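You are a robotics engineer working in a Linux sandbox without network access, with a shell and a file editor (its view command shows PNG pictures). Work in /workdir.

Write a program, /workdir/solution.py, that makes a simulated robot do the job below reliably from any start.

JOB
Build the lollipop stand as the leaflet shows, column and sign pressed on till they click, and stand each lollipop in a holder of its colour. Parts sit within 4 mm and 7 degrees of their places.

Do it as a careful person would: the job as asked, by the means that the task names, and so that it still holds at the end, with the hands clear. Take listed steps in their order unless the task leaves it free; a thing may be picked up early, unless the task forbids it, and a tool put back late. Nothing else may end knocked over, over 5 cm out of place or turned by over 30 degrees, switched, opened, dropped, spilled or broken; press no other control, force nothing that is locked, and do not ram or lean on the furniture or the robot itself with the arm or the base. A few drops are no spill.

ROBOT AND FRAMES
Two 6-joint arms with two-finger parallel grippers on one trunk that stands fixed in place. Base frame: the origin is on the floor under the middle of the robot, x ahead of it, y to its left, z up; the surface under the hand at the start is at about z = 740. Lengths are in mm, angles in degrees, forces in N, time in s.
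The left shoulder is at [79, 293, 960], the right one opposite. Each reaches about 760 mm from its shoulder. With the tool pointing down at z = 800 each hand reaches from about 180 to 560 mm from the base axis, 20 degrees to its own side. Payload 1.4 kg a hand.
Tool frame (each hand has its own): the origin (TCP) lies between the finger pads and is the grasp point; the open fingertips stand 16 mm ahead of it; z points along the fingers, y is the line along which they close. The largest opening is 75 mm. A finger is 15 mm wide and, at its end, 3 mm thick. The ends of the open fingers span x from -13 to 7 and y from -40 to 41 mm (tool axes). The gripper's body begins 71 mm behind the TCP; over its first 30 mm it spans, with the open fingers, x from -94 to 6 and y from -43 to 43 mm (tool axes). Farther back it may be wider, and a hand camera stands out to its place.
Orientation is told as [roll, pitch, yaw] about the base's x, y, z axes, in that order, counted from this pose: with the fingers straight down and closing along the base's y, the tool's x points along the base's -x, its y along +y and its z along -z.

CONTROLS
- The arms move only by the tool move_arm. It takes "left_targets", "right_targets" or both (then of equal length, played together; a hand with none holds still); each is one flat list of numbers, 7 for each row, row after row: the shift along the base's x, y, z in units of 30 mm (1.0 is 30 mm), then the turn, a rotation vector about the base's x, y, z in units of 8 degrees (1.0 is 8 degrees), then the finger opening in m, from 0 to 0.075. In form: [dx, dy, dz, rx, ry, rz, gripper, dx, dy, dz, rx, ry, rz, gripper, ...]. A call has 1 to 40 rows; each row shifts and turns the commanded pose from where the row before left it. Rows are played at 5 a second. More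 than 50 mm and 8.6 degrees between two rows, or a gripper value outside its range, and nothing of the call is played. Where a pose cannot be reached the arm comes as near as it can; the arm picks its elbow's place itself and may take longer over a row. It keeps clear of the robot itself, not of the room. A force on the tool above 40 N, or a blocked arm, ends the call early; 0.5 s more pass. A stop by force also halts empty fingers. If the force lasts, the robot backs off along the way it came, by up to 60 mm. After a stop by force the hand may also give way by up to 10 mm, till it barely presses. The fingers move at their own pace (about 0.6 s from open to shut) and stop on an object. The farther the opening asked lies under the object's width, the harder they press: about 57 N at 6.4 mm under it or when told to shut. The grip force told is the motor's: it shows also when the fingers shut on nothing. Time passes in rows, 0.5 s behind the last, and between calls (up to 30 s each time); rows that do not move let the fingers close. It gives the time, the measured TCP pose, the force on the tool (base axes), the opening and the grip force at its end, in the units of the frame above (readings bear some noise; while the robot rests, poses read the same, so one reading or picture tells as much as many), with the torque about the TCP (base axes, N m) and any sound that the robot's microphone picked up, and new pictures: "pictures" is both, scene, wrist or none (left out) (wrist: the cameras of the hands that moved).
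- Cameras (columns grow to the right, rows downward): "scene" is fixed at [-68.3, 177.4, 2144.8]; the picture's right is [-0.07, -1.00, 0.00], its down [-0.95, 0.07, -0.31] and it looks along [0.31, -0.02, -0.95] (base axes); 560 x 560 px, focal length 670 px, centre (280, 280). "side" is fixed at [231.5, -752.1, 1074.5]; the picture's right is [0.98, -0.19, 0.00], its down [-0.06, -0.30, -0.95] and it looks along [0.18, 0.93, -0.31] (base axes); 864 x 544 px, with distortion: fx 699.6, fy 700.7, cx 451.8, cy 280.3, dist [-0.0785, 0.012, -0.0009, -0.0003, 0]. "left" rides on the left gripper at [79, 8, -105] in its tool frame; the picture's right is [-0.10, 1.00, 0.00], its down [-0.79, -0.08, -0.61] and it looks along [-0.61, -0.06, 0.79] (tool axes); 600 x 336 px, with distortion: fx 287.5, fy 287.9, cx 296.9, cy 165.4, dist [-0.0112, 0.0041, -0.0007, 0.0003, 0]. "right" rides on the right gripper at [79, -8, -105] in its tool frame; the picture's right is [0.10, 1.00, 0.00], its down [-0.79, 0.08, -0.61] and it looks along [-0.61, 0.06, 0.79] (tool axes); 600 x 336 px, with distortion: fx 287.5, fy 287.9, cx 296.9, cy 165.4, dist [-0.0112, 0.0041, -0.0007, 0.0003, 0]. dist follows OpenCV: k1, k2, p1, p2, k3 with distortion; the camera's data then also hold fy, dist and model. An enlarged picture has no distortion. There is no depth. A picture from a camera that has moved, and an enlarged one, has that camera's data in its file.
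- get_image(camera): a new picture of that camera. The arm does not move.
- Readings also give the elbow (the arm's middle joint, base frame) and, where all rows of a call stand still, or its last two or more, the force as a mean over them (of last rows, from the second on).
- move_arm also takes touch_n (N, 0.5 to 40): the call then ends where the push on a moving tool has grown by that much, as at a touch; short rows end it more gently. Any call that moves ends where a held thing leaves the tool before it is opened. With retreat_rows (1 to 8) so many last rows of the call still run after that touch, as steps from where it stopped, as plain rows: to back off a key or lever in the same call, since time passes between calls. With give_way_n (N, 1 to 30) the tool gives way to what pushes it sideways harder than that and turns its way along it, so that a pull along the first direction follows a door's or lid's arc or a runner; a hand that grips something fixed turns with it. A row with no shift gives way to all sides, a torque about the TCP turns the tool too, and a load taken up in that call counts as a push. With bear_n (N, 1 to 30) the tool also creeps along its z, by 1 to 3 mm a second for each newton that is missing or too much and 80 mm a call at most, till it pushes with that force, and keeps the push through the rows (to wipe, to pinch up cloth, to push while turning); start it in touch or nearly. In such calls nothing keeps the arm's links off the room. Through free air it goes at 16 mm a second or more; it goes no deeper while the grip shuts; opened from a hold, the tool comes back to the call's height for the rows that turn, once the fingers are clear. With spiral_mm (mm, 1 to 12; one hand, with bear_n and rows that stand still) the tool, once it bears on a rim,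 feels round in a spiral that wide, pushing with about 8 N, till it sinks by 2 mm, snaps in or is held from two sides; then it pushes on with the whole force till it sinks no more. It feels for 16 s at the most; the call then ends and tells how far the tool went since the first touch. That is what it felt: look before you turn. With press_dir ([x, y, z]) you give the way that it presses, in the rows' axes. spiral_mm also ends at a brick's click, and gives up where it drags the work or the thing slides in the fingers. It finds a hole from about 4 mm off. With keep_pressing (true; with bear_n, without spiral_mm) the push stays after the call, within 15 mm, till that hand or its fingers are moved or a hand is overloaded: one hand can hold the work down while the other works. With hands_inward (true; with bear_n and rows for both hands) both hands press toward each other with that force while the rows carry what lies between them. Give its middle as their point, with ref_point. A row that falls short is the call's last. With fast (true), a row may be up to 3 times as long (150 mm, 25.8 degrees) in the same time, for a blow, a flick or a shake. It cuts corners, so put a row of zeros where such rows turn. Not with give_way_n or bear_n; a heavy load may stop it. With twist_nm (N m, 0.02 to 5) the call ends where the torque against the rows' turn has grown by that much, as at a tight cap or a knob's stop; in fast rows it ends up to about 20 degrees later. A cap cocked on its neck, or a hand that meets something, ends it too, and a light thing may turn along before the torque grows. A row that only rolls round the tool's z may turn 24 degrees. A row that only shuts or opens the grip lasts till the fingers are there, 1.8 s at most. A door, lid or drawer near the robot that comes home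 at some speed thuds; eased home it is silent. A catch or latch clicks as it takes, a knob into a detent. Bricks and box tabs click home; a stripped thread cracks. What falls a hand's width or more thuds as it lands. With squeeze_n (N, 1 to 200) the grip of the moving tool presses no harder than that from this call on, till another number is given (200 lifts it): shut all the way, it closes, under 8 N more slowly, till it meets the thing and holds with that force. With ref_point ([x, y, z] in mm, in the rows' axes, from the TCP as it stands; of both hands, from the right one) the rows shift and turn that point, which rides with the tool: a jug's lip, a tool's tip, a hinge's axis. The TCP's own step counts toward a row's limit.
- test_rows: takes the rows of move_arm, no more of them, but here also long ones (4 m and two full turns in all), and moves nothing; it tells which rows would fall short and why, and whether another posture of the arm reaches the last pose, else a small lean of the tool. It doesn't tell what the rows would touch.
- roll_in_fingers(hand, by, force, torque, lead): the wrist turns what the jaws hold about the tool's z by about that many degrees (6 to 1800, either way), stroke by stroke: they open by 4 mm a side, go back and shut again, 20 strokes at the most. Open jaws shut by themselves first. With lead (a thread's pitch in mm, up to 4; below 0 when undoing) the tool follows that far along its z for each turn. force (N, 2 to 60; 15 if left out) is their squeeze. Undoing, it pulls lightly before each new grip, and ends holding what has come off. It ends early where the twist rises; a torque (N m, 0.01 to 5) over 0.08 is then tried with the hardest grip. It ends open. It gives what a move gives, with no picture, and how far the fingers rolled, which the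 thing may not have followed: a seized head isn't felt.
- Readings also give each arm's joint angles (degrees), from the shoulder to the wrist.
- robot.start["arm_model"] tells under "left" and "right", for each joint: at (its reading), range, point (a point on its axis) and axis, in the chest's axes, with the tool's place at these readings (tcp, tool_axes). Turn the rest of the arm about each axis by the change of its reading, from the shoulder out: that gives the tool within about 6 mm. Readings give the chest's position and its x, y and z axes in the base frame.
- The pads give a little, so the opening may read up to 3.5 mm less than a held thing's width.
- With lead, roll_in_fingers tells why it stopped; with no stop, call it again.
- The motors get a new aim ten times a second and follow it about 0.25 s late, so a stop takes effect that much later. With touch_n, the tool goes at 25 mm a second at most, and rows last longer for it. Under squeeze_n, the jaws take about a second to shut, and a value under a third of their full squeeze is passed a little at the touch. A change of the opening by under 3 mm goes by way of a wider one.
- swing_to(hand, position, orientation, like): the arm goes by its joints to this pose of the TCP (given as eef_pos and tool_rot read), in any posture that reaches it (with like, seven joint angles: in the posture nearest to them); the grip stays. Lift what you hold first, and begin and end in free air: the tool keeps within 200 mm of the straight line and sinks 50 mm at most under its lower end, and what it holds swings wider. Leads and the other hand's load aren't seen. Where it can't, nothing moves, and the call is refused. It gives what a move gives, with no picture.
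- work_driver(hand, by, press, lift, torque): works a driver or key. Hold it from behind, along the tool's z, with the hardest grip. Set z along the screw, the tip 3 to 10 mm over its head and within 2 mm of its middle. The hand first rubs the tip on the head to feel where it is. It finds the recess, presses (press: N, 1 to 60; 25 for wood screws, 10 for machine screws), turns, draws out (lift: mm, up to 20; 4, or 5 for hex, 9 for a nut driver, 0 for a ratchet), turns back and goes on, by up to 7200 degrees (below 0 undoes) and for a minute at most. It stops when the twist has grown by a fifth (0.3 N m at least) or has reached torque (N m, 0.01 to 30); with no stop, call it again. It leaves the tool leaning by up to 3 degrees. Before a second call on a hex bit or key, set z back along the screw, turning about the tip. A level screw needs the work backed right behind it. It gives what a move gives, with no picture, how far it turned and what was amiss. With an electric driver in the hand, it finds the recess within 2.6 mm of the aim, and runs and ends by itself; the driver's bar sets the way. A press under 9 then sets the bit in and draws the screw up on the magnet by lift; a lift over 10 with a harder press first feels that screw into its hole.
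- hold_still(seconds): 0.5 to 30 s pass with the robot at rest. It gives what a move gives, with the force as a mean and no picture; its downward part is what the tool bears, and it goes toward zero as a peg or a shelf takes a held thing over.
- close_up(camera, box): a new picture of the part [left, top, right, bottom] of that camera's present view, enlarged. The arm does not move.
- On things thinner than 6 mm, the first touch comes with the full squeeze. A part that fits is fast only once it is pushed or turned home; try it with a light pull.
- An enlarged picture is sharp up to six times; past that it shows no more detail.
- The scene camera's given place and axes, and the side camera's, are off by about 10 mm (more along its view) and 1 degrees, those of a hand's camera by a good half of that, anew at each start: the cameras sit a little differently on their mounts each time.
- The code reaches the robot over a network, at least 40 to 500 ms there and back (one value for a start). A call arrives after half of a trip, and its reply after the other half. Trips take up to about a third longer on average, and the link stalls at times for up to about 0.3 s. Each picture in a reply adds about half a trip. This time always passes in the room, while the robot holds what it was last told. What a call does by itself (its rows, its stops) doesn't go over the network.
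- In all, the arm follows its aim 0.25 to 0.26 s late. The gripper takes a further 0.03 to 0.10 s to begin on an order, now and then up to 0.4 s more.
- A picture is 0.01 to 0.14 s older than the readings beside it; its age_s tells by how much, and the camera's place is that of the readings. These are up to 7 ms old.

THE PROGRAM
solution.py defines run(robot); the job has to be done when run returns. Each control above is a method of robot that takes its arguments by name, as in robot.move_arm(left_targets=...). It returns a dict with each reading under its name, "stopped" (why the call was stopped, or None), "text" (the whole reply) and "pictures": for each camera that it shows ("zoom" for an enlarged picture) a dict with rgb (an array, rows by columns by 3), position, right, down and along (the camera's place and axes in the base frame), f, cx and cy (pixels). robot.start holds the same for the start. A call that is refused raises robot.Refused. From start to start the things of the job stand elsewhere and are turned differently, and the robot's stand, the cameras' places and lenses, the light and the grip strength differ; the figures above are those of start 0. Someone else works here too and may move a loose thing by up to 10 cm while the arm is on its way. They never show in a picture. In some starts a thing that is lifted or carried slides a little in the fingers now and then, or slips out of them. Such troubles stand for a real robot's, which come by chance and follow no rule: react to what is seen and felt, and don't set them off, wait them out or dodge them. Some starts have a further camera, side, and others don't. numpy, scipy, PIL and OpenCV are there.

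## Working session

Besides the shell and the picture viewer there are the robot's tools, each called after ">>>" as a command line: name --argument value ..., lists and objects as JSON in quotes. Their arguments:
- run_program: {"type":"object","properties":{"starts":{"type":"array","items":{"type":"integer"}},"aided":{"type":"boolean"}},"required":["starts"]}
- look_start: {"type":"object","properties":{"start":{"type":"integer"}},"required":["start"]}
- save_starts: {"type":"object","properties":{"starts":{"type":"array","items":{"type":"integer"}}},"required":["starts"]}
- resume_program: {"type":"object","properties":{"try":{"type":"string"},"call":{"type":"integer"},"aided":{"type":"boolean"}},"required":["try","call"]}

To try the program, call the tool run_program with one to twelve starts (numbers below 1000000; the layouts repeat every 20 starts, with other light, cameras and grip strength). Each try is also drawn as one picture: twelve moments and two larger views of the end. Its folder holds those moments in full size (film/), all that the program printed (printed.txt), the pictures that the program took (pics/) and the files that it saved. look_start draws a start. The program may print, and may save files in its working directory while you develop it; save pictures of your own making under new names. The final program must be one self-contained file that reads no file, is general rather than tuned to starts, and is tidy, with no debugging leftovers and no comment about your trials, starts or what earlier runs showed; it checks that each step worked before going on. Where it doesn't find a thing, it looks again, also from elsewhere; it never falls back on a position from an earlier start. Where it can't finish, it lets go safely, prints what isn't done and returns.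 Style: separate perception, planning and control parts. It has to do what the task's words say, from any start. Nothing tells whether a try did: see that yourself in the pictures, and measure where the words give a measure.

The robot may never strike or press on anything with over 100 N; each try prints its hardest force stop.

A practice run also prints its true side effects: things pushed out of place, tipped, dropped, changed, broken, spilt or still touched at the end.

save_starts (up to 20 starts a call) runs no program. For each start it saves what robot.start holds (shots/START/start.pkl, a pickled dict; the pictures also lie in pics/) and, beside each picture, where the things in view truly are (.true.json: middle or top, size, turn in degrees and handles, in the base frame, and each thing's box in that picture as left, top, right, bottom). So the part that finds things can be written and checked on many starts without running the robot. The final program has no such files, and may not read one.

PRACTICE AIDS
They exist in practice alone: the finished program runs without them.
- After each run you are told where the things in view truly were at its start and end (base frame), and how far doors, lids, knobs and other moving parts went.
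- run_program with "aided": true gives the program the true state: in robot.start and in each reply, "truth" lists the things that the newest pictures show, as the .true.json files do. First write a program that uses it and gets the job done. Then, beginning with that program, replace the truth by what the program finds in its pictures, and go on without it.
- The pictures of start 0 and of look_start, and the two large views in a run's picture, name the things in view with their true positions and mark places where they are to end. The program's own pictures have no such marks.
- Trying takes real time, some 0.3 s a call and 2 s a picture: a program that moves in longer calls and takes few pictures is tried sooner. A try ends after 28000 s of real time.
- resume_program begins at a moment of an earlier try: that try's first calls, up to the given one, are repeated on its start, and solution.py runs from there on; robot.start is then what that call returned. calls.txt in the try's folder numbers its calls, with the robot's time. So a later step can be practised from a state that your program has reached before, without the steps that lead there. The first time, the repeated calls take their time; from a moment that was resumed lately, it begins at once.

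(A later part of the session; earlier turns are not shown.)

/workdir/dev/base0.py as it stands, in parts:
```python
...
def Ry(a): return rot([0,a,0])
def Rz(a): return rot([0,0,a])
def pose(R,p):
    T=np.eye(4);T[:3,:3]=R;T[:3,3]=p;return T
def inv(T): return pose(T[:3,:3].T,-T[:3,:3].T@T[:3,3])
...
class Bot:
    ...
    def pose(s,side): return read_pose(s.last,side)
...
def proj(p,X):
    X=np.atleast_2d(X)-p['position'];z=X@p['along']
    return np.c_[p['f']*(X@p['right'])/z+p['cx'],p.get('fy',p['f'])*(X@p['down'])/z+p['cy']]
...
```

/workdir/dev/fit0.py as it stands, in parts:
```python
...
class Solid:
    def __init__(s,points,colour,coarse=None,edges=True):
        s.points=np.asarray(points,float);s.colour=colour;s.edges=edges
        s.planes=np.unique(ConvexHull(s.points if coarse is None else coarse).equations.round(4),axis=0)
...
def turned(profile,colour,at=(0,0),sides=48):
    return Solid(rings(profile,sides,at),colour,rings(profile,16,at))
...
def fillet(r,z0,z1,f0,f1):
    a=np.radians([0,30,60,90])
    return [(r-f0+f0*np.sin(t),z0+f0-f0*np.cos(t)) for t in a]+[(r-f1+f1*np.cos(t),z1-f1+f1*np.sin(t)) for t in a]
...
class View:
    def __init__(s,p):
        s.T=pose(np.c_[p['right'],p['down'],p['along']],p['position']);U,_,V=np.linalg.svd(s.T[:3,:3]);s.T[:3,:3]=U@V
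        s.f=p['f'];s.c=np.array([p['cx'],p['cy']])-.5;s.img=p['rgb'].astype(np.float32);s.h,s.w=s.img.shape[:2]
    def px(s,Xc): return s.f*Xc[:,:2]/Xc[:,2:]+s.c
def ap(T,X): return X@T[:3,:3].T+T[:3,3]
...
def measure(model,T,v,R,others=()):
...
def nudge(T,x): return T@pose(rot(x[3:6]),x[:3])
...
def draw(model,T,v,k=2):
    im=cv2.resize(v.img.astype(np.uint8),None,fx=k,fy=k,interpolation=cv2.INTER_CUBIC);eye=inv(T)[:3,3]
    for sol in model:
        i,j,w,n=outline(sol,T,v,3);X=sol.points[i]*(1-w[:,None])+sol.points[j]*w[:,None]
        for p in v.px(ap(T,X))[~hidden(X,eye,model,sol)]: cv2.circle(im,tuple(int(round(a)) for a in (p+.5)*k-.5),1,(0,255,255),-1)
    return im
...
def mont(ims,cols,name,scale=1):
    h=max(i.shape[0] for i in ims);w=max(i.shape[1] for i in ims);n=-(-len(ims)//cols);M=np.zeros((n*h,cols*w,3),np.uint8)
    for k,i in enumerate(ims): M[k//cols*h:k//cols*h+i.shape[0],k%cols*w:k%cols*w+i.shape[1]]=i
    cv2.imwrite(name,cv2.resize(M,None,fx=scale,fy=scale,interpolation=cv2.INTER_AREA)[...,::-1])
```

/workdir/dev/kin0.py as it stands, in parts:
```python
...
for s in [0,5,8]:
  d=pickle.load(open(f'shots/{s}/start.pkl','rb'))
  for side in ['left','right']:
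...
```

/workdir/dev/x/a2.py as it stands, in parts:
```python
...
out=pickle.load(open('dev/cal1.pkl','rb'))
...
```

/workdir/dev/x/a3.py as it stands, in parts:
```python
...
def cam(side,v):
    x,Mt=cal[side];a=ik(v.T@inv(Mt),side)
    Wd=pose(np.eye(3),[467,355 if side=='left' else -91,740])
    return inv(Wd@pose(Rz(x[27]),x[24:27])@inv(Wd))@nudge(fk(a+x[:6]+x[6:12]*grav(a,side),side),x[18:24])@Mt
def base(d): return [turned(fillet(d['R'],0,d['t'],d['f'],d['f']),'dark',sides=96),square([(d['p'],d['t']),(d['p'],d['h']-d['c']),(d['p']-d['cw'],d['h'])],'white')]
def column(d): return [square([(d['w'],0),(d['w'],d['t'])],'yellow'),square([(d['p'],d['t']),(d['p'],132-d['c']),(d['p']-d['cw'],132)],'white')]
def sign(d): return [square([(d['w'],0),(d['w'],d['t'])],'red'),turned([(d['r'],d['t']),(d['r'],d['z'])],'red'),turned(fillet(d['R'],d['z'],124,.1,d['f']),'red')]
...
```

```bash
cd /workdir; sed 's/  */ /g' runs/005_start0/printed.txt | head -22; cat > dev/x/v.py <<'E'
import sys; sys.path.insert(0,'/workdir/dev')
from fit0 import *
o=pickle.load(open('runs/005_start0/out.pkl','rb'))
L=pickle.load(open('runs/005_start0/log.pkl','rb'))
ims=[p['rgb'][:,170:430].copy() for t,r,p in o]
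ims+=[L[0][2]['pictures']['scene']['rgb'][100:432,150:410],L[-1][2]['pictures']['scene']['rgb'][100:432,150:410]]
mont(ims,6,'view/a.png',1)
E
python3 dev/x/v.py
```

```text
above [ 373.5 -141.9 799.1] [-0.3, 1.9, -5.9] F [-6.2, -3.1, 1.5] op 49.9 0.1 None 2.7 ([341.0, -138.0, 748.0], -92.0, 82)
down [ 375.6 -141.4 762.3] [0.3, 1.1, -5.5] F [0.8, 1.0, 2.2] op 49.9 0.0 None 4.8 ([341.0, -138.0, 748.0], -92.0, 82)
shut10 [ 373.5 -142.1 759.4] [-0.1, 1.8, -5.3] F [-2.0, -1.3, 0.7] op 24.8 12.2 None 7.7 ([341.0, -140.0, 748.0], -92.0, 82)
lift [ 333.5 -140.5 876.5] [-0.5, 2.2, -5.5] F [-0.4, 0.6, -3.1] op 24.8 12.6 None 9.5 ([301.0, -138.0, 865.0], -92.0, 82)
sq4 [ 333.7 -140.4 876.5] [-0.4, 2.2, -5.5] F [0.3, -0.2, -1.9] op 24.6 6.6 None 12.6 ([301.0, -138.0, 865.0], -92.0, 82)
sq2 [ 333.8 -140.3 876.7] [-0.4, 2.2, -5.5] F [0.1, -0.5, -1.4] op 24.6 5.9 None 15.6 ([301.0, -138.0, 865.0], -92.0, 82)
sq1 [ 334.6 -140.7 877.4] [-0.2, 2.0, -5.6] F [3.7, 2.1, -1.5] op 24.6 6.2 None 18.6 ([301.0, -137.0, 866.0], -92.0, 82)
sq4 [ 333.7 -139.8 877.4] [-0.4, 2.0, -5.5] F [0.9, 0.4, -0.9] op 24.6 6.1 None 20.5 
tilt [ 333.7 -139.1 817.9] [-0.2, -17.7, -5.1] F [2.9, 2.3, -0.3] op 24.6 5.3 None 21.7 ([305.0, -137.0, 798.0], -92.0, 63)
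press [ 337. -136.9 777.7] [0.9, -19.1, -5.8] F [0.2, -0.7, 3.0] op 24.8 5.6 None 24.2 ([308.0, -135.0, 760.0], -91.0, 66)
up [ 331.2 -140.8 814.3] [0.0, -17.9, -5.5] F [0.2, -0.2, -2.8] op 24.8 5.4 None 25.4 ([301.0, -139.0, 797.0], -91.0, 67)
sq15 [ 330.7 -140.8 814.2] [-0.1, -17.9, -5.5] F [-0.5, -1.1, -1.1] op 24.6 15.0 None 27.3 
tilt [ 331.4 -140.9 815.2] [-0.2, -27.7, -5.3] F [4.8, 3.5, -1.3] op 24.6 15.0 None 28.5 ([305.0, -139.0, 794.0], -92.0, 58)
press [ 337.9 -136.5 778.3] [1.1, -29.4, -6.1] F [0.0, -0.9, 3.7] op 24.6 14.6 None 30.9 ([310.0, -136.0, 761.0], -90.0, 65)
up [ 328.7 -142.6 814. ] [-0.3, -28.0, -5.4] F [0.6, -0.5, -2.6] op 24.6 15.3 None 32.2 ([300.0, -142.0, 797.0], -90.0, 66)
sq60 [ 328.6 -142.7 814.2] [-0.4, -28.0, -5.3] F [0.0, -0.4, -2.0] op 23.8 54.0 None 34.0 
tilt [ 329.4 -141.6 814.5] [-0.3, -37.7, -5.4] F [3.8, 5.2, -2.7] op 23.8 54.7 None 35.1 ([304.0, -141.0, 794.0], -90.0, 57)
press [ 337.2 -136.1 778.3] [1.0, -39.5, -6.0] F [-0.9, -0.1, 6.7] op 23.8 54.3 None 37.6 ([310.0, -137.0, 762.0], -88.0, 64)
up [ 329.2 -143.7 812.8] [-0.8, -38.1, -4.9] F [1.1, 0.0, -2.5] op 23.8 54.4 None 39.0 ([301.0, -144.0, 796.0], -88.0, 65)
ht_opening: 50.1
right_grip_force: 0.0
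right_joint angles: [25.5, 32.3, 0.0, 110.4, 29.5, 94.7, 31.0]
```

View /workdir/view/a.png

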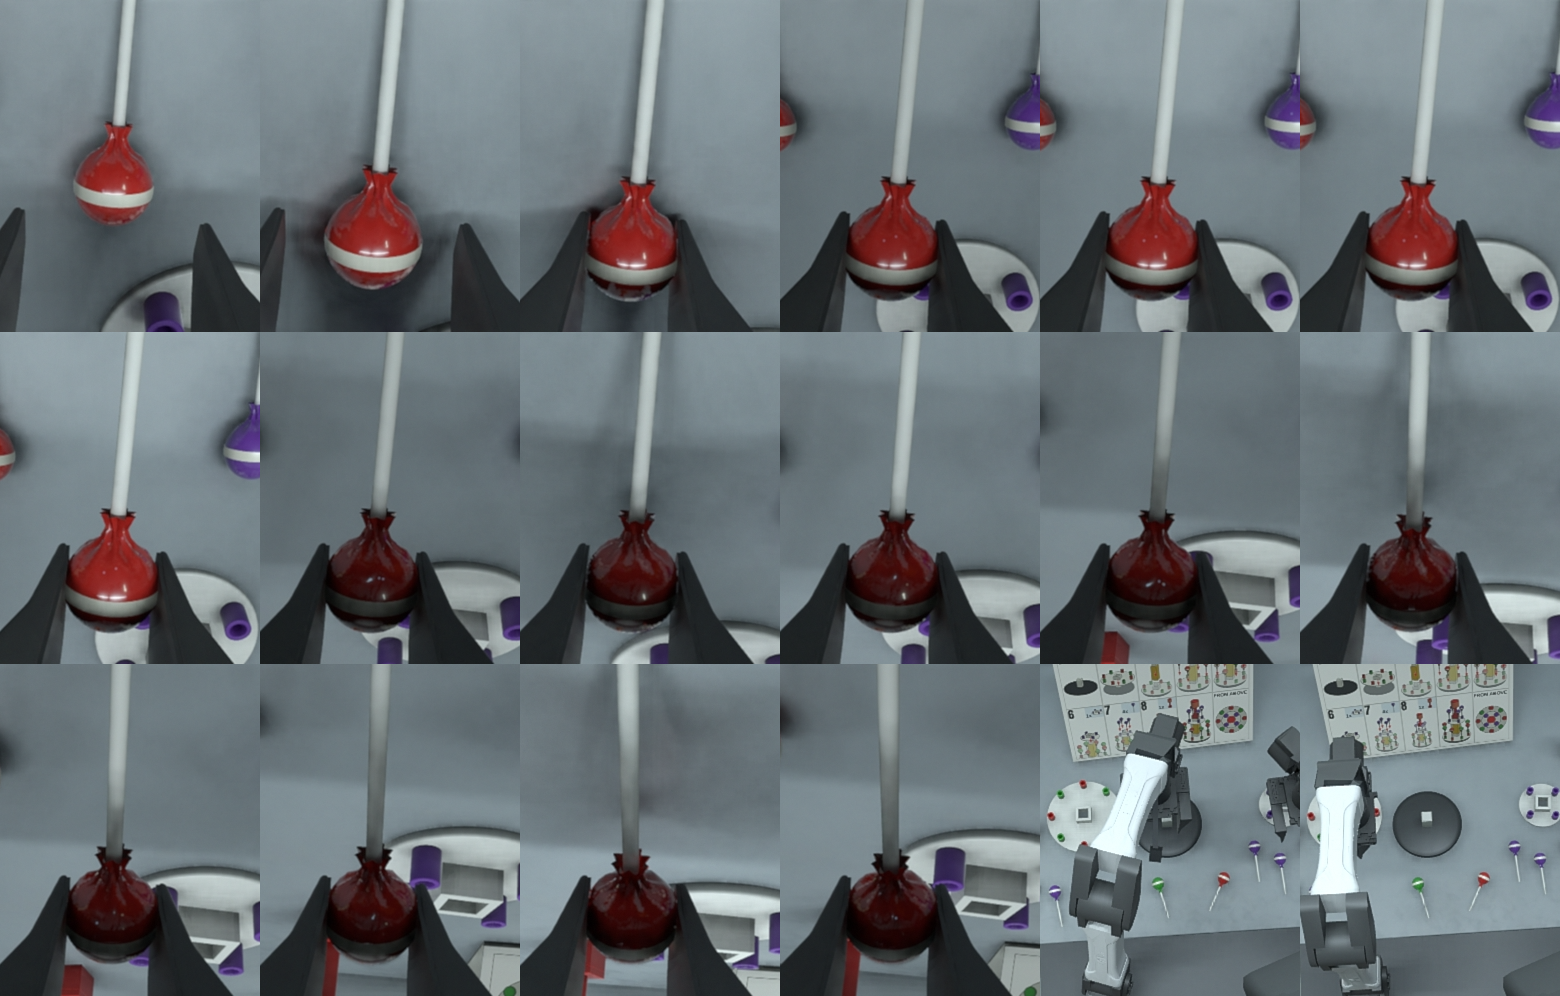

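```bash
cd /workdir
cat > dev/x/a4.py <<'E'
import sys; sys.path.insert(0,'/workdir/dev')
exec(open('dev/x/a3.py').read().split('ims=[]')[0])
from scipy.optimize import least_squares
import fit0
def joint(tag,build,d,keys,W,free,Rs=(12,8,5,3,2,2,2),keep=lambda a:slice(None)):
    Vs=[View(p) for r,s,p in o[tag]];Cs=[cam(s,v) for (r,s,p),v in zip(o[tag],Vs)];n=len(keys)
    x=np.r_[[d[k] for k in keys],np.zeros(6+6*len(Vs))]
    def un(x):
        Wn=nudge(W,x[n:n+6]*free);return build({**d,**dict(zip(keys,x))}),[nudge(inv(C)@Wn,x[n+6+6*i:n+12+6*i]) for i,C in enumerate(Cs)],Wn
    for R in Rs:
        M,Ts,_=un(x);ms=[measure(M,T,v,R) for T,v in zip(Ts,Vs)]
        for m in ms:
            for a in m:
                k=keep(a)
                for q in 'ijwneX': a[q]=a[q][k]
        def res(x):
            M,Ts,_=un(x)
            return np.concatenate([((v.px(ap(T,M[a['si']].points[a['i']]*(1-a['w'][:,None])+M[a['si']].points[a['j']]*a['w'][:,None]))-a['e'])*a['n']).sum(1) for T,v,m in zip(Ts,Vs,ms) for a in m])
        for it in range(2):
            r=res(x);J=np.array([(res(x+e*.01)-r)/.01 for e in np.eye(len(x))]).T;w=1/(1+(r/(R/4))**2)/4
            P=np.r_[np.zeros(n+6),np.tile(1/np.array([.5,.5,.4,.12,.12,.12])**2,len(Vs))]
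            x=x-np.linalg.solve((J*w[:,None]).T@J+np.diag(P+1e-3),J.T@(w*r)+P*x)
    M,Ts,Wn=un(x);print(tag,dict(zip(keys,x.round(2).tolist())),Wn[:3,3],Wn[:3,2],np.median(abs(r)).round(2));return [draw(M,Ts[k],Vs[k],2)[:,250:950] for k in (0,1,3,4)]
fit0.Solid.__init__.__defaults__=(None,True)
ims=joint('base',lambda d:[turned(fillet(d['R'],0,d['t'],.1,d['f']),'dark',sides=96),base(d)[1]],dict(R=78,t=14,f=2,p=11,h=56,c=3,cw=2),['R','t','p','h','c','cw'],pose(Rz(0),[437,169,740]),np.array([1,1,0,0,0,1]))
ims+=joint('pop',pop,dict(R=13.3,r=2.25,L=80.5,c=.7),['R','r','L'],pose(Rz(-2)@Ry(82.5),[375,-138,752.5]),np.array([1,1,1,1,1,0]),Rs=(6,5,3,2,2),keep=lambda a:(a['X'][:,2]>1) if a['si']==0 else a['X'][:,2]<-26)
mont(ims,4,'view/a.png',.65)
E
time python3 dev/x/a4.py
```

```text
base {'R': 78.14, 't': 12.3, 'p': 10.95, 'h': 58.61, 'c': 3.43, 'cw': 2.22} [435.51 167.19 740.  ] [0. 0. 1.] 0.16
pop {'R': 13.25, 'r': 1.74, 'L': 78.02} [ 373.49 -138.54  750.68] [ 0.99 -0.03  0.13] 0.17
real	0m30.899s
user	0m32.431s
sys	0m0.501s
```

View /workdir/view/a.png

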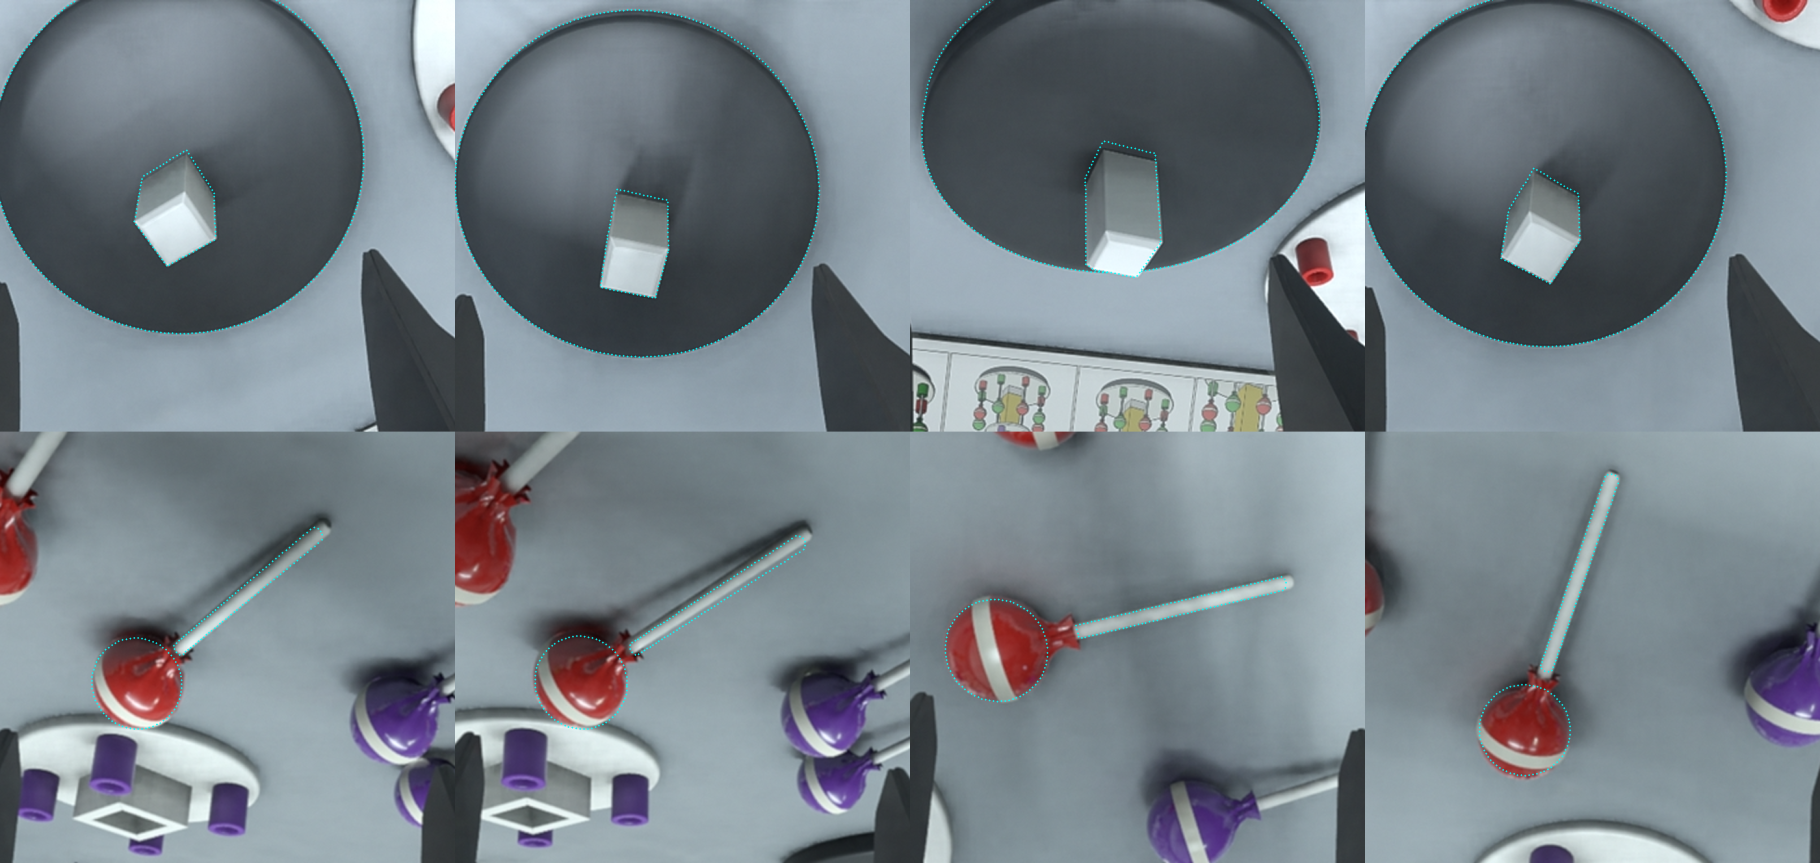

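```bash
cd /workdir; mkdir -p dev/parts; cat > dev/parts/10_geometry.py <<'E'
"""Build the lollipop stand in the order of the leaflet.

The file has five parts: geometry and models, perception, planning, control, and the job.
Lengths are in mm and angles in degrees. A pose is a 4 x 4 matrix in the base frame, and
poses and joint angles are true ones (as calibrated by the hand cameras) unless called "read".
"""
import itertools

import cv2
import numpy as np
from scipy.ndimage import gaussian_filter1d, maximum_filter
from scipy.spatial import ConvexHull
from scipy.spatial.transform import Rotation

SIDES = ("left", "right")


class Setback(Exception):
    """A step did not go as planned; the job looks again and repeats it."""


# ======================================================================================
# Geometry and models
# ======================================================================================

def rotation(vector):
    return Rotation.from_rotvec(vector, degrees=True).as_matrix()


def rotation_vector(matrix):
    return Rotation.from_matrix(matrix).as_rotvec(degrees=True)


def pose(matrix=None, position=(0, 0, 0)):
    result = np.eye(4)
    if matrix is not None:
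        result[:3, :3] = matrix
    result[:3, 3] = position
    return result


def shift(*position):
    return pose(None, position)


def turn(axis, angle):
    """Pose (or array of poses) turned about the axis "x", "y" or "z"."""
    i, j = {"x": (1, 2), "y": (2, 0), "z": (0, 1)}[axis]
    angle = np.radians(angle)
    result = np.tile(np.eye(4), np.shape(angle) + (1, 1))
    result[..., i, i] = result[..., j, j] = np.cos(angle)
    result[..., j, i] = np.sin(angle)
    result[..., i, j] = -np.sin(angle)
    return result


def inverse(poses):
    return np.linalg.inv(poses)


def apply(poses, points):
    """Points (3 or n x 3) taken through one pose, or n x 3 points through many poses."""
    moved = np.asarray(points, float) @ np.swapaxes(poses[..., :3, :3], -1, -2)
    return moved + (poses[:3, 3] if poses.ndim == 2 else poses[..., None, :3, 3])


def nudged(start, change):
    """A pose shifted by change[:3] and turned by change[3:], both in its own axes."""
    return start @ pose(rotation(change[3:6]), change[:3])


def difference(start, end):
    """The change that nudges start into end."""
    between = inverse(start) @ end
    return np.r_[between[:3, 3], rotation_vector(between[:3, :3])]


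def unit(vectors):
    return vectors / np.linalg.norm(vectors, axis=-1, keepdims=True)


def bearing(vector):
    return np.degrees(np.arctan2(vector[1], vector[0]))


def angle_between(a, b):
    return np.degrees(np.arccos(np.clip(unit(np.asarray(a)) @ unit(np.asarray(b)), -1, 1)))


def wrapped(angle, period=360):
    return (angle + period / 2) % period - period / 2


def swung(start, axis):
    """The pose turned the shortest way, about its origin, till its z lies along axis."""
    normal = np.cross(start[:3, 2], axis)
    size = np.linalg.norm(normal)
    swing = normal / size * angle_between(start[:3, 2], axis) if size > 1e-9 else np.zeros(3)
    return pose(rotation(swing) @ start[:3, :3], start[:3, 3])


UP = np.array([0.0, 0.0, 1.0])
TOOL_DOWN = pose(np.diag([-1.0, 1.0, -1.0]))


def tool_pose(position, azimuth=0.0, tilt=0.0):
    """The tool pointing down, then tilted to point toward the azimuth."""
    return shift(*position) @ turn("z", azimuth) @ turn("y", -tilt) @ TOOL_DOWN


# ---- The arms ------------------------------------------------------------------------

class Kinematics:
    """One arm. Its joints are yaw, three pitches, wrist yaw and roll; at zero it points ahead."""

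    AXES = "zyyyzx"
    LINKS = ((0, 0, 0), (20, 0, 0), (0, 0, 264), (245, 0, 60), (74, 0, 0), (0, 0, 0))
    TOOL = pose([[0, 0, 1], [0, 1, 0], [-1, 0, 0]], (166.3, 0, -44))
    MASSES = ((1, (0, 0, 132), 1.5), (2, (122, 0, 40), 1.0), (3, (50, 0, 10), 0.5),
              (4, (10, 0, 0), 0.4), (5, (80, 0, 0), 0.7))
    HIGH = np.array([148, 118, 85, 88, 88, 118.0])
    LOW = -np.array([148, 88, 88, 88, 88, 118.0])

    def __init__(self, side):
        self.outward = 1 if side == "left" else -1
        self.root = np.array([60, 300 * self.outward, 960.0])

    def frames(self, joints):
        """Frames of the six joints and of the tool, for one posture or many."""
        joints = np.asarray(joints, float)
        frames, frame = [], shift(*self.root)
        for k, (axis, link) in enumerate(zip(self.AXES, self.LINKS)):
            frame = frame @ shift(*link) @ turn(axis, joints[..., k])
            frames.append(frame)
        return frames + [frame @ self.TOOL]

    def forward(self, joints):
        return self.frames(joints)[-1]

    def solve(self, poses):
        """Joint angles for tool poses, and by how many degrees they keep within the arm's range."""
        flange = poses @ inverse(self.TOOL)
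        wrist = flange[..., :3, 3] - self.root
        yaw = np.degrees(np.arctan2(wrist[..., 1], wrist[..., 0]))
        axes = turn("z", -yaw) @ flange
        pitch = np.arctan2(-axes[..., 2, 0], axes[..., 0, 0])
        wrist_yaw = np.degrees(np.arcsin(np.clip(axes[..., 1, 0], -1, 1)))
        roll = np.degrees(np.arctan2(-axes[..., 1, 2], axes[..., 1, 1]))
        out = np.hypot(wrist[..., 0], wrist[..., 1]) - 20 - 74 * np.cos(pitch)
        up = wrist[..., 2] + 74 * np.sin(pitch)
        upper, fore, reach = 264, np.hypot(245, 60), np.hypot(out, up)
        cosine = (upper ** 2 + reach ** 2 - fore ** 2) / (2 * upper * reach)
        lift = np.arctan2(up, out) + np.arccos(np.clip(cosine, -1, 1))
        slope = np.arctan2(up - upper * np.sin(lift), out - upper * np.cos(lift))
        shoulder = 90 - np.degrees(lift)
        forearm = np.degrees(np.arctan2(60, 245) - slope)
        joints = np.stack([yaw, shoulder, forearm - shoulder, np.degrees(pitch) - forearm,
                           wrist_yaw, roll], axis=-1)
        room = np.minimum(joints - self.LOW, self.HIGH - joints).min(axis=-1)
        return joints, np.minimum(room, (upper + fore - 3 - reach) / 2)

    def joint_lines(self, joints):
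        """Direction of each joint's axis, and a point on it."""
        frames = self.frames(joints)
        directions = [frame[:3, "xyz".index(axis)] for frame, axis in zip(frames, self.AXES)]
        return np.array(directions), np.array([frame[:3, 3] for frame in frames[:6]])

    def gravity_torques(self, joints):
        frames = self.frames(joints)
        torques = np.zeros(np.shape(joints))
        for link, centre, mass in self.MASSES:
            place = (frames[link] @ np.r_[centre, 1.0])[..., :3]
            for k in range(1, link + 1):
                moment = np.cross(place - frames[k][..., :3, 3], [0, 0, -0.00981 * mass])
                torques[..., k] += (moment * frames[k][..., :3, "xyz".index(self.AXES[k])]).sum(-1)
        return torques


# ---- Shapes --------------------------------------------------------------------------

class Solid:
    """A convex piece of a thing: its corners, bounding planes and colour.

    shown(points, eye), if given, tells which outline points are crisp in a picture.
    """

    def __init__(self, points, colour=None, coarse=None, shown=None):
        self.points = np.asarray(points, float)
        self.colour = colour
        self.shown = shown
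        hull = ConvexHull(self.points if coarse is None else coarse)
        self.planes = np.unique(hull.equations.round(3), axis=0)
        self.centre = (self.points.min(0) + self.points.max(0)) / 2
        self.radius = np.linalg.norm(self.points - self.centre, axis=1).max()

    def distance(self, points):
        """A lower bound on how far points lie outside; negative inside."""
        return (points @ self.planes[:, :3].T + self.planes[:, 3]).max(axis=-1)

    def hides(self, points, eye):
        """Whether the solid lies between each point and the eye."""
        rays = eye - points
        lengths = np.linalg.norm(rays, axis=1)
        heights = points @ self.planes[:, :3].T + self.planes[:, 3]
        rates = (rays / lengths[:, None]) @ self.planes[:, :3].T
        crossings = -heights / np.where(np.abs(rates) < 1e-9, 1e-9, rates)
        enter = np.where(rates < -1e-9, crossings, 1.0).max(axis=1)
        leave = np.where(rates >= -1e-9, crossings, np.inf).min(axis=1)
        return np.maximum(enter, 1.0) < np.minimum(leave, lengths)


def rings(profile, corners, centre=(0, 0), phase=0):
    angles = np.radians(phase + np.arange(corners) * 360 / corners)
    return np.array([[centre[0] + r * np.cos(a), centre[1] + r * np.sin(a), z]
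                     for r, z in profile for a in angles])


def round_solid(profile, colour, centre=(0, 0), corners=48, shown=None):
    """A solid of revolution from (radius, height) pairs."""
    stride = max(1, len(profile) // 7)
    coarse = rings(profile[:-1:stride] + profile[-1:], 16, centre)
    return Solid(rings(profile, corners, centre), colour, coarse, shown)


def square_solid(profile, colour):
    """A square solid from (half width, height) pairs."""
    return Solid(rings([(half * np.sqrt(2), z) for half, z in profile], 4, phase=45), colour)


def box_solid(xs, ys, zs):
    return Solid(list(itertools.product(xs, ys, zs)))


def disc_profile(radius, bottom, top, fillet):
    angles = np.radians([0, 30, 60, 90])
    return [(radius, bottom)] + [(radius - fillet * (1 - np.cos(a)), top - fillet * (1 - np.sin(a)))
                                 for a in angles]


def post_solid(bottom):
    top = bottom + POST_HEIGHT
    return square_solid([(11, bottom), (11, top - 3.3), (8.8, top)], "white")


def far_rim(points, eye):
    return (points[:, :2] * (eye[:2] - points[:, :2])).sum(axis=1) < 0


def tier_solids(radius, holders):
    solids = [round_solid(disc_profile(radius, 0, TIER_DISC, 2.2), "white", corners=96, shown=far_rim),
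              square_solid([(17, TIER_DISC), (17, TIER_HEIGHT)], "white")]
    return solids + [round_solid([(7.55, TIER_DISC), (7.55, TIER_HEIGHT)], colour, centre, 32)
                     for colour, centre in holders]


def lollipop_solids(colour):
    """The origin is the middle of the ball, and the stick points along -z."""
    latitudes = np.radians(np.arange(-87, 88, 6))
    ball = [(WRAPPER_RADIUS * np.cos(a), WRAPPER_RADIUS * np.sin(a)) for a in latitudes]
    stick = [(STICK_RADIUS - 0.7, -STICK_REACH), (STICK_RADIUS, 0.7 - STICK_REACH), (STICK_RADIUS, -12)]
    return [round_solid(ball, colour, shown=lambda points, eye: points[:, 2] > -3),
            round_solid(stick, "white", corners=16, shown=lambda points, eye: points[:, 2] < -27),
            round_solid([(4, -22), (9, -9)], None, corners=16)]


def ring_of_holders(radius, colours):
    return [(colour, (radius * np.cos(np.pi * k / 4), radius * np.sin(np.pi * k / 4)))
            for k, colour in enumerate(colours * 4) if colour]


TABLE_HEIGHT = 740.0
BASE_HEIGHT, POST_HEIGHT, COLUMN_BODY = 16.0, 42.0, 90.0
TIER_DISC, TIER_HEIGHT = 6.0, 24.0
BALL_RADIUS, WRAPPER_RADIUS, STICK_RADIUS, STICK_REACH = 12.5, 13.1, 2.25, 80.5
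LOLLIPOPS = ("red", "green", "purple")
PARTS = ("large tier", "column", "small tier", "sign")
HOLDERS = {"large tier": ring_of_holders(73, ["red", "green"]),
           "small tier": ring_of_holders(40, [None, "purple"])}
SEAT_HEIGHTS = {"large tier": BASE_HEIGHT,
                "column": BASE_HEIGHT + TIER_HEIGHT,
                "small tier": BASE_HEIGHT + TIER_HEIGHT + COLUMN_BODY,
                "sign": BASE_HEIGHT + 2 * TIER_HEIGHT + COLUMN_BODY}
SOLIDS = {
    "base": [round_solid(disc_profile(78, 0, BASE_HEIGHT, 3), "dark", corners=96), post_solid(BASE_HEIGHT)],
    "large tier": tier_solids(85, HOLDERS["large tier"]),
    "small tier": tier_solids(52, HOLDERS["small tier"]),
    "column": [square_solid([(17, 0), (17, COLUMN_BODY)], "yellow"), post_solid(COLUMN_BODY)],
    "sign": [square_solid([(17, 0), (17, 25)], "red"),
             round_solid([(9, 25), (9, 84)], "red", corners=32),
             round_solid(disc_profile(23, 84, 124, 2.2), "printed")],
    **{colour: lollipop_solids(colour) for colour in LOLLIPOPS},
}


class Thing:
    """A thing of some kind (a key of SOLIDS) at a pose."""

    def __init__(self, kind, place, solids=None, doubt=0.0):
        self.kind = kind
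        self.pose = place
        self.solids = solids or SOLIDS[kind]
        self.doubt = doubt

    @property
    def position(self):
        return self.pose[:3, 3]

    @property
    def middle(self):
        return apply(self.pose, (0, 0, 62) if self.kind in ("column", "sign") else (0, 0, 0))

    def hides(self, points, eye, skip=None):
        back = inverse(self.pose)
        points, eye = apply(back, points), apply(back, eye)
        hidden = np.zeros(len(points), bool)
        rays = unit(eye - points)
        for solid in self.solids:
            near = np.linalg.norm(np.cross(solid.centre - points, rays), axis=1) < solid.radius
            if solid is not skip and near.any():
                hidden[near] |= solid.hides(points[near], eye)
        return hidden

    def distance(self, points, radii, within):
        """How far spheres keep off the thing; distances over `within` are not told apart."""
        points = apply(inverse(self.pose), points)
        result = np.full(len(points), float(within))
        for solid in self.solids:
            near = np.linalg.norm(points - solid.centre, axis=1) - radii < solid.radius + within
            if near.any():
                result[near] = np.minimum(result[near], solid.distance(points[near]) - radii[near])
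        return result


def finger_thickness(z):
    return np.interp(z, [-52, -14, 16], [22, 8, 3])


def finger_solid(outline):
    """A piece of the finger on the +y side, its pad at y = 0, from (x, z) corners."""
    return Solid([(x, y, z) for x, z in outline for y in (0, finger_thickness(z))])


FINGER = [finger_solid([(6.5, 16), (-5, 16), (-36, -14), (6.5, -14)]),
          finger_solid([(6.5, -14), (-36, -14), (-48, -26), (-48, -57), (6.5, -57)]),
          finger_solid([(-48, -26), (-92, -46), (-92, -57), (-48, -57)])]
PALM = [box_solid((-94, 7), (-43, 43), (-88, -57))]
FINGERTIP = np.array([5.5, 1.5, 15.5])


def hand_things(tool, opening):
    """The fingers and the palm, as things that can hide others from a camera."""
    mirror = pose(np.diag([1.0, -1.0, 1.0]))
    finger = shift(0, opening / 2, 0)
    return [Thing("finger", tool @ finger, FINGER), Thing("finger", tool @ mirror @ finger, FINGER),
            Thing("palm", tool, PALM)]


def resting_pose(kind, xy, heading, table, lying=False):
    """A thing at rest on the table; a lying one has its top toward the heading."""
    place = shift(xy[0], xy[1], table) @ turn("z", heading)
    if kind in LOLLIPOPS:
        slope = np.degrees(np.arcsin((BALL_RADIUS - STICK_RADIUS) / STICK_REACH))
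        return place @ shift(0, 0, BALL_RADIUS) @ turn("y", 90 - slope)
    if lying:
        slope = 4.1 if kind == "sign" else 0.0
        return place @ shift(-62, 0, 17) @ turn("y", 90 - slope)
    return place


def is_lying(thing):
    return thing.pose[2, 2] < 0.7


def heading_of(thing):
    return bearing(thing.pose[:3, 2] if is_lying(thing) else thing.pose[:3, 0])

E
cat > dev/x/bar.py <<'E'
import sys; sys.path.insert(0,'/workdir/dev')
from fit0 import *
def ortho(p,z,x0=-100,x1=1150,y0=-750,y1=850,r=2.5):
    xs=np.arange(x1,x0,-r);ys=np.arange(y1,y0,-r);X,Y=np.meshgrid(xs,ys,indexing='ij')
    uv=(proj(p,np.c_[X.ravel(),Y.ravel(),np.full(X.size,z)])-.5).astype(np.float32).reshape(*X.shape,2)
    im=cv2.remap(p['rgb'],uv[...,0],uv[...,1],cv2.INTER_LINEAR)
    for x in range(0,x1,200): cv2.line(im,(0,int((x1-x)/r)),(im.shape[1],int((x1-x)/r)),(255,255,0),1);cv2.putText(im,str(x),(0,int((x1-x)/r)),0,.4,(255,255,0))
    for y in range(-600,y1,300): cv2.line(im,(int((y1-y)/r),0),(int((y1-y)/r),im.shape[0]),(255,255,0),1);cv2.putText(im,str(y),(int((y1-y)/r),10),0,.4,(255,255,0))
    return im
P=lambda s:pickle.load(open(f'shots/{s}/start.pkl','rb'))['pictures']['scene']
mont([ortho(P(7),919),ortho(P(3),919),ortho(P(1),740),ortho(P(13),740),ortho(P(6),740),ortho(P(9),740)],3,'view/a.png',.9)
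E
python3 dev/x/bar.py
```

```text
(no output)
```

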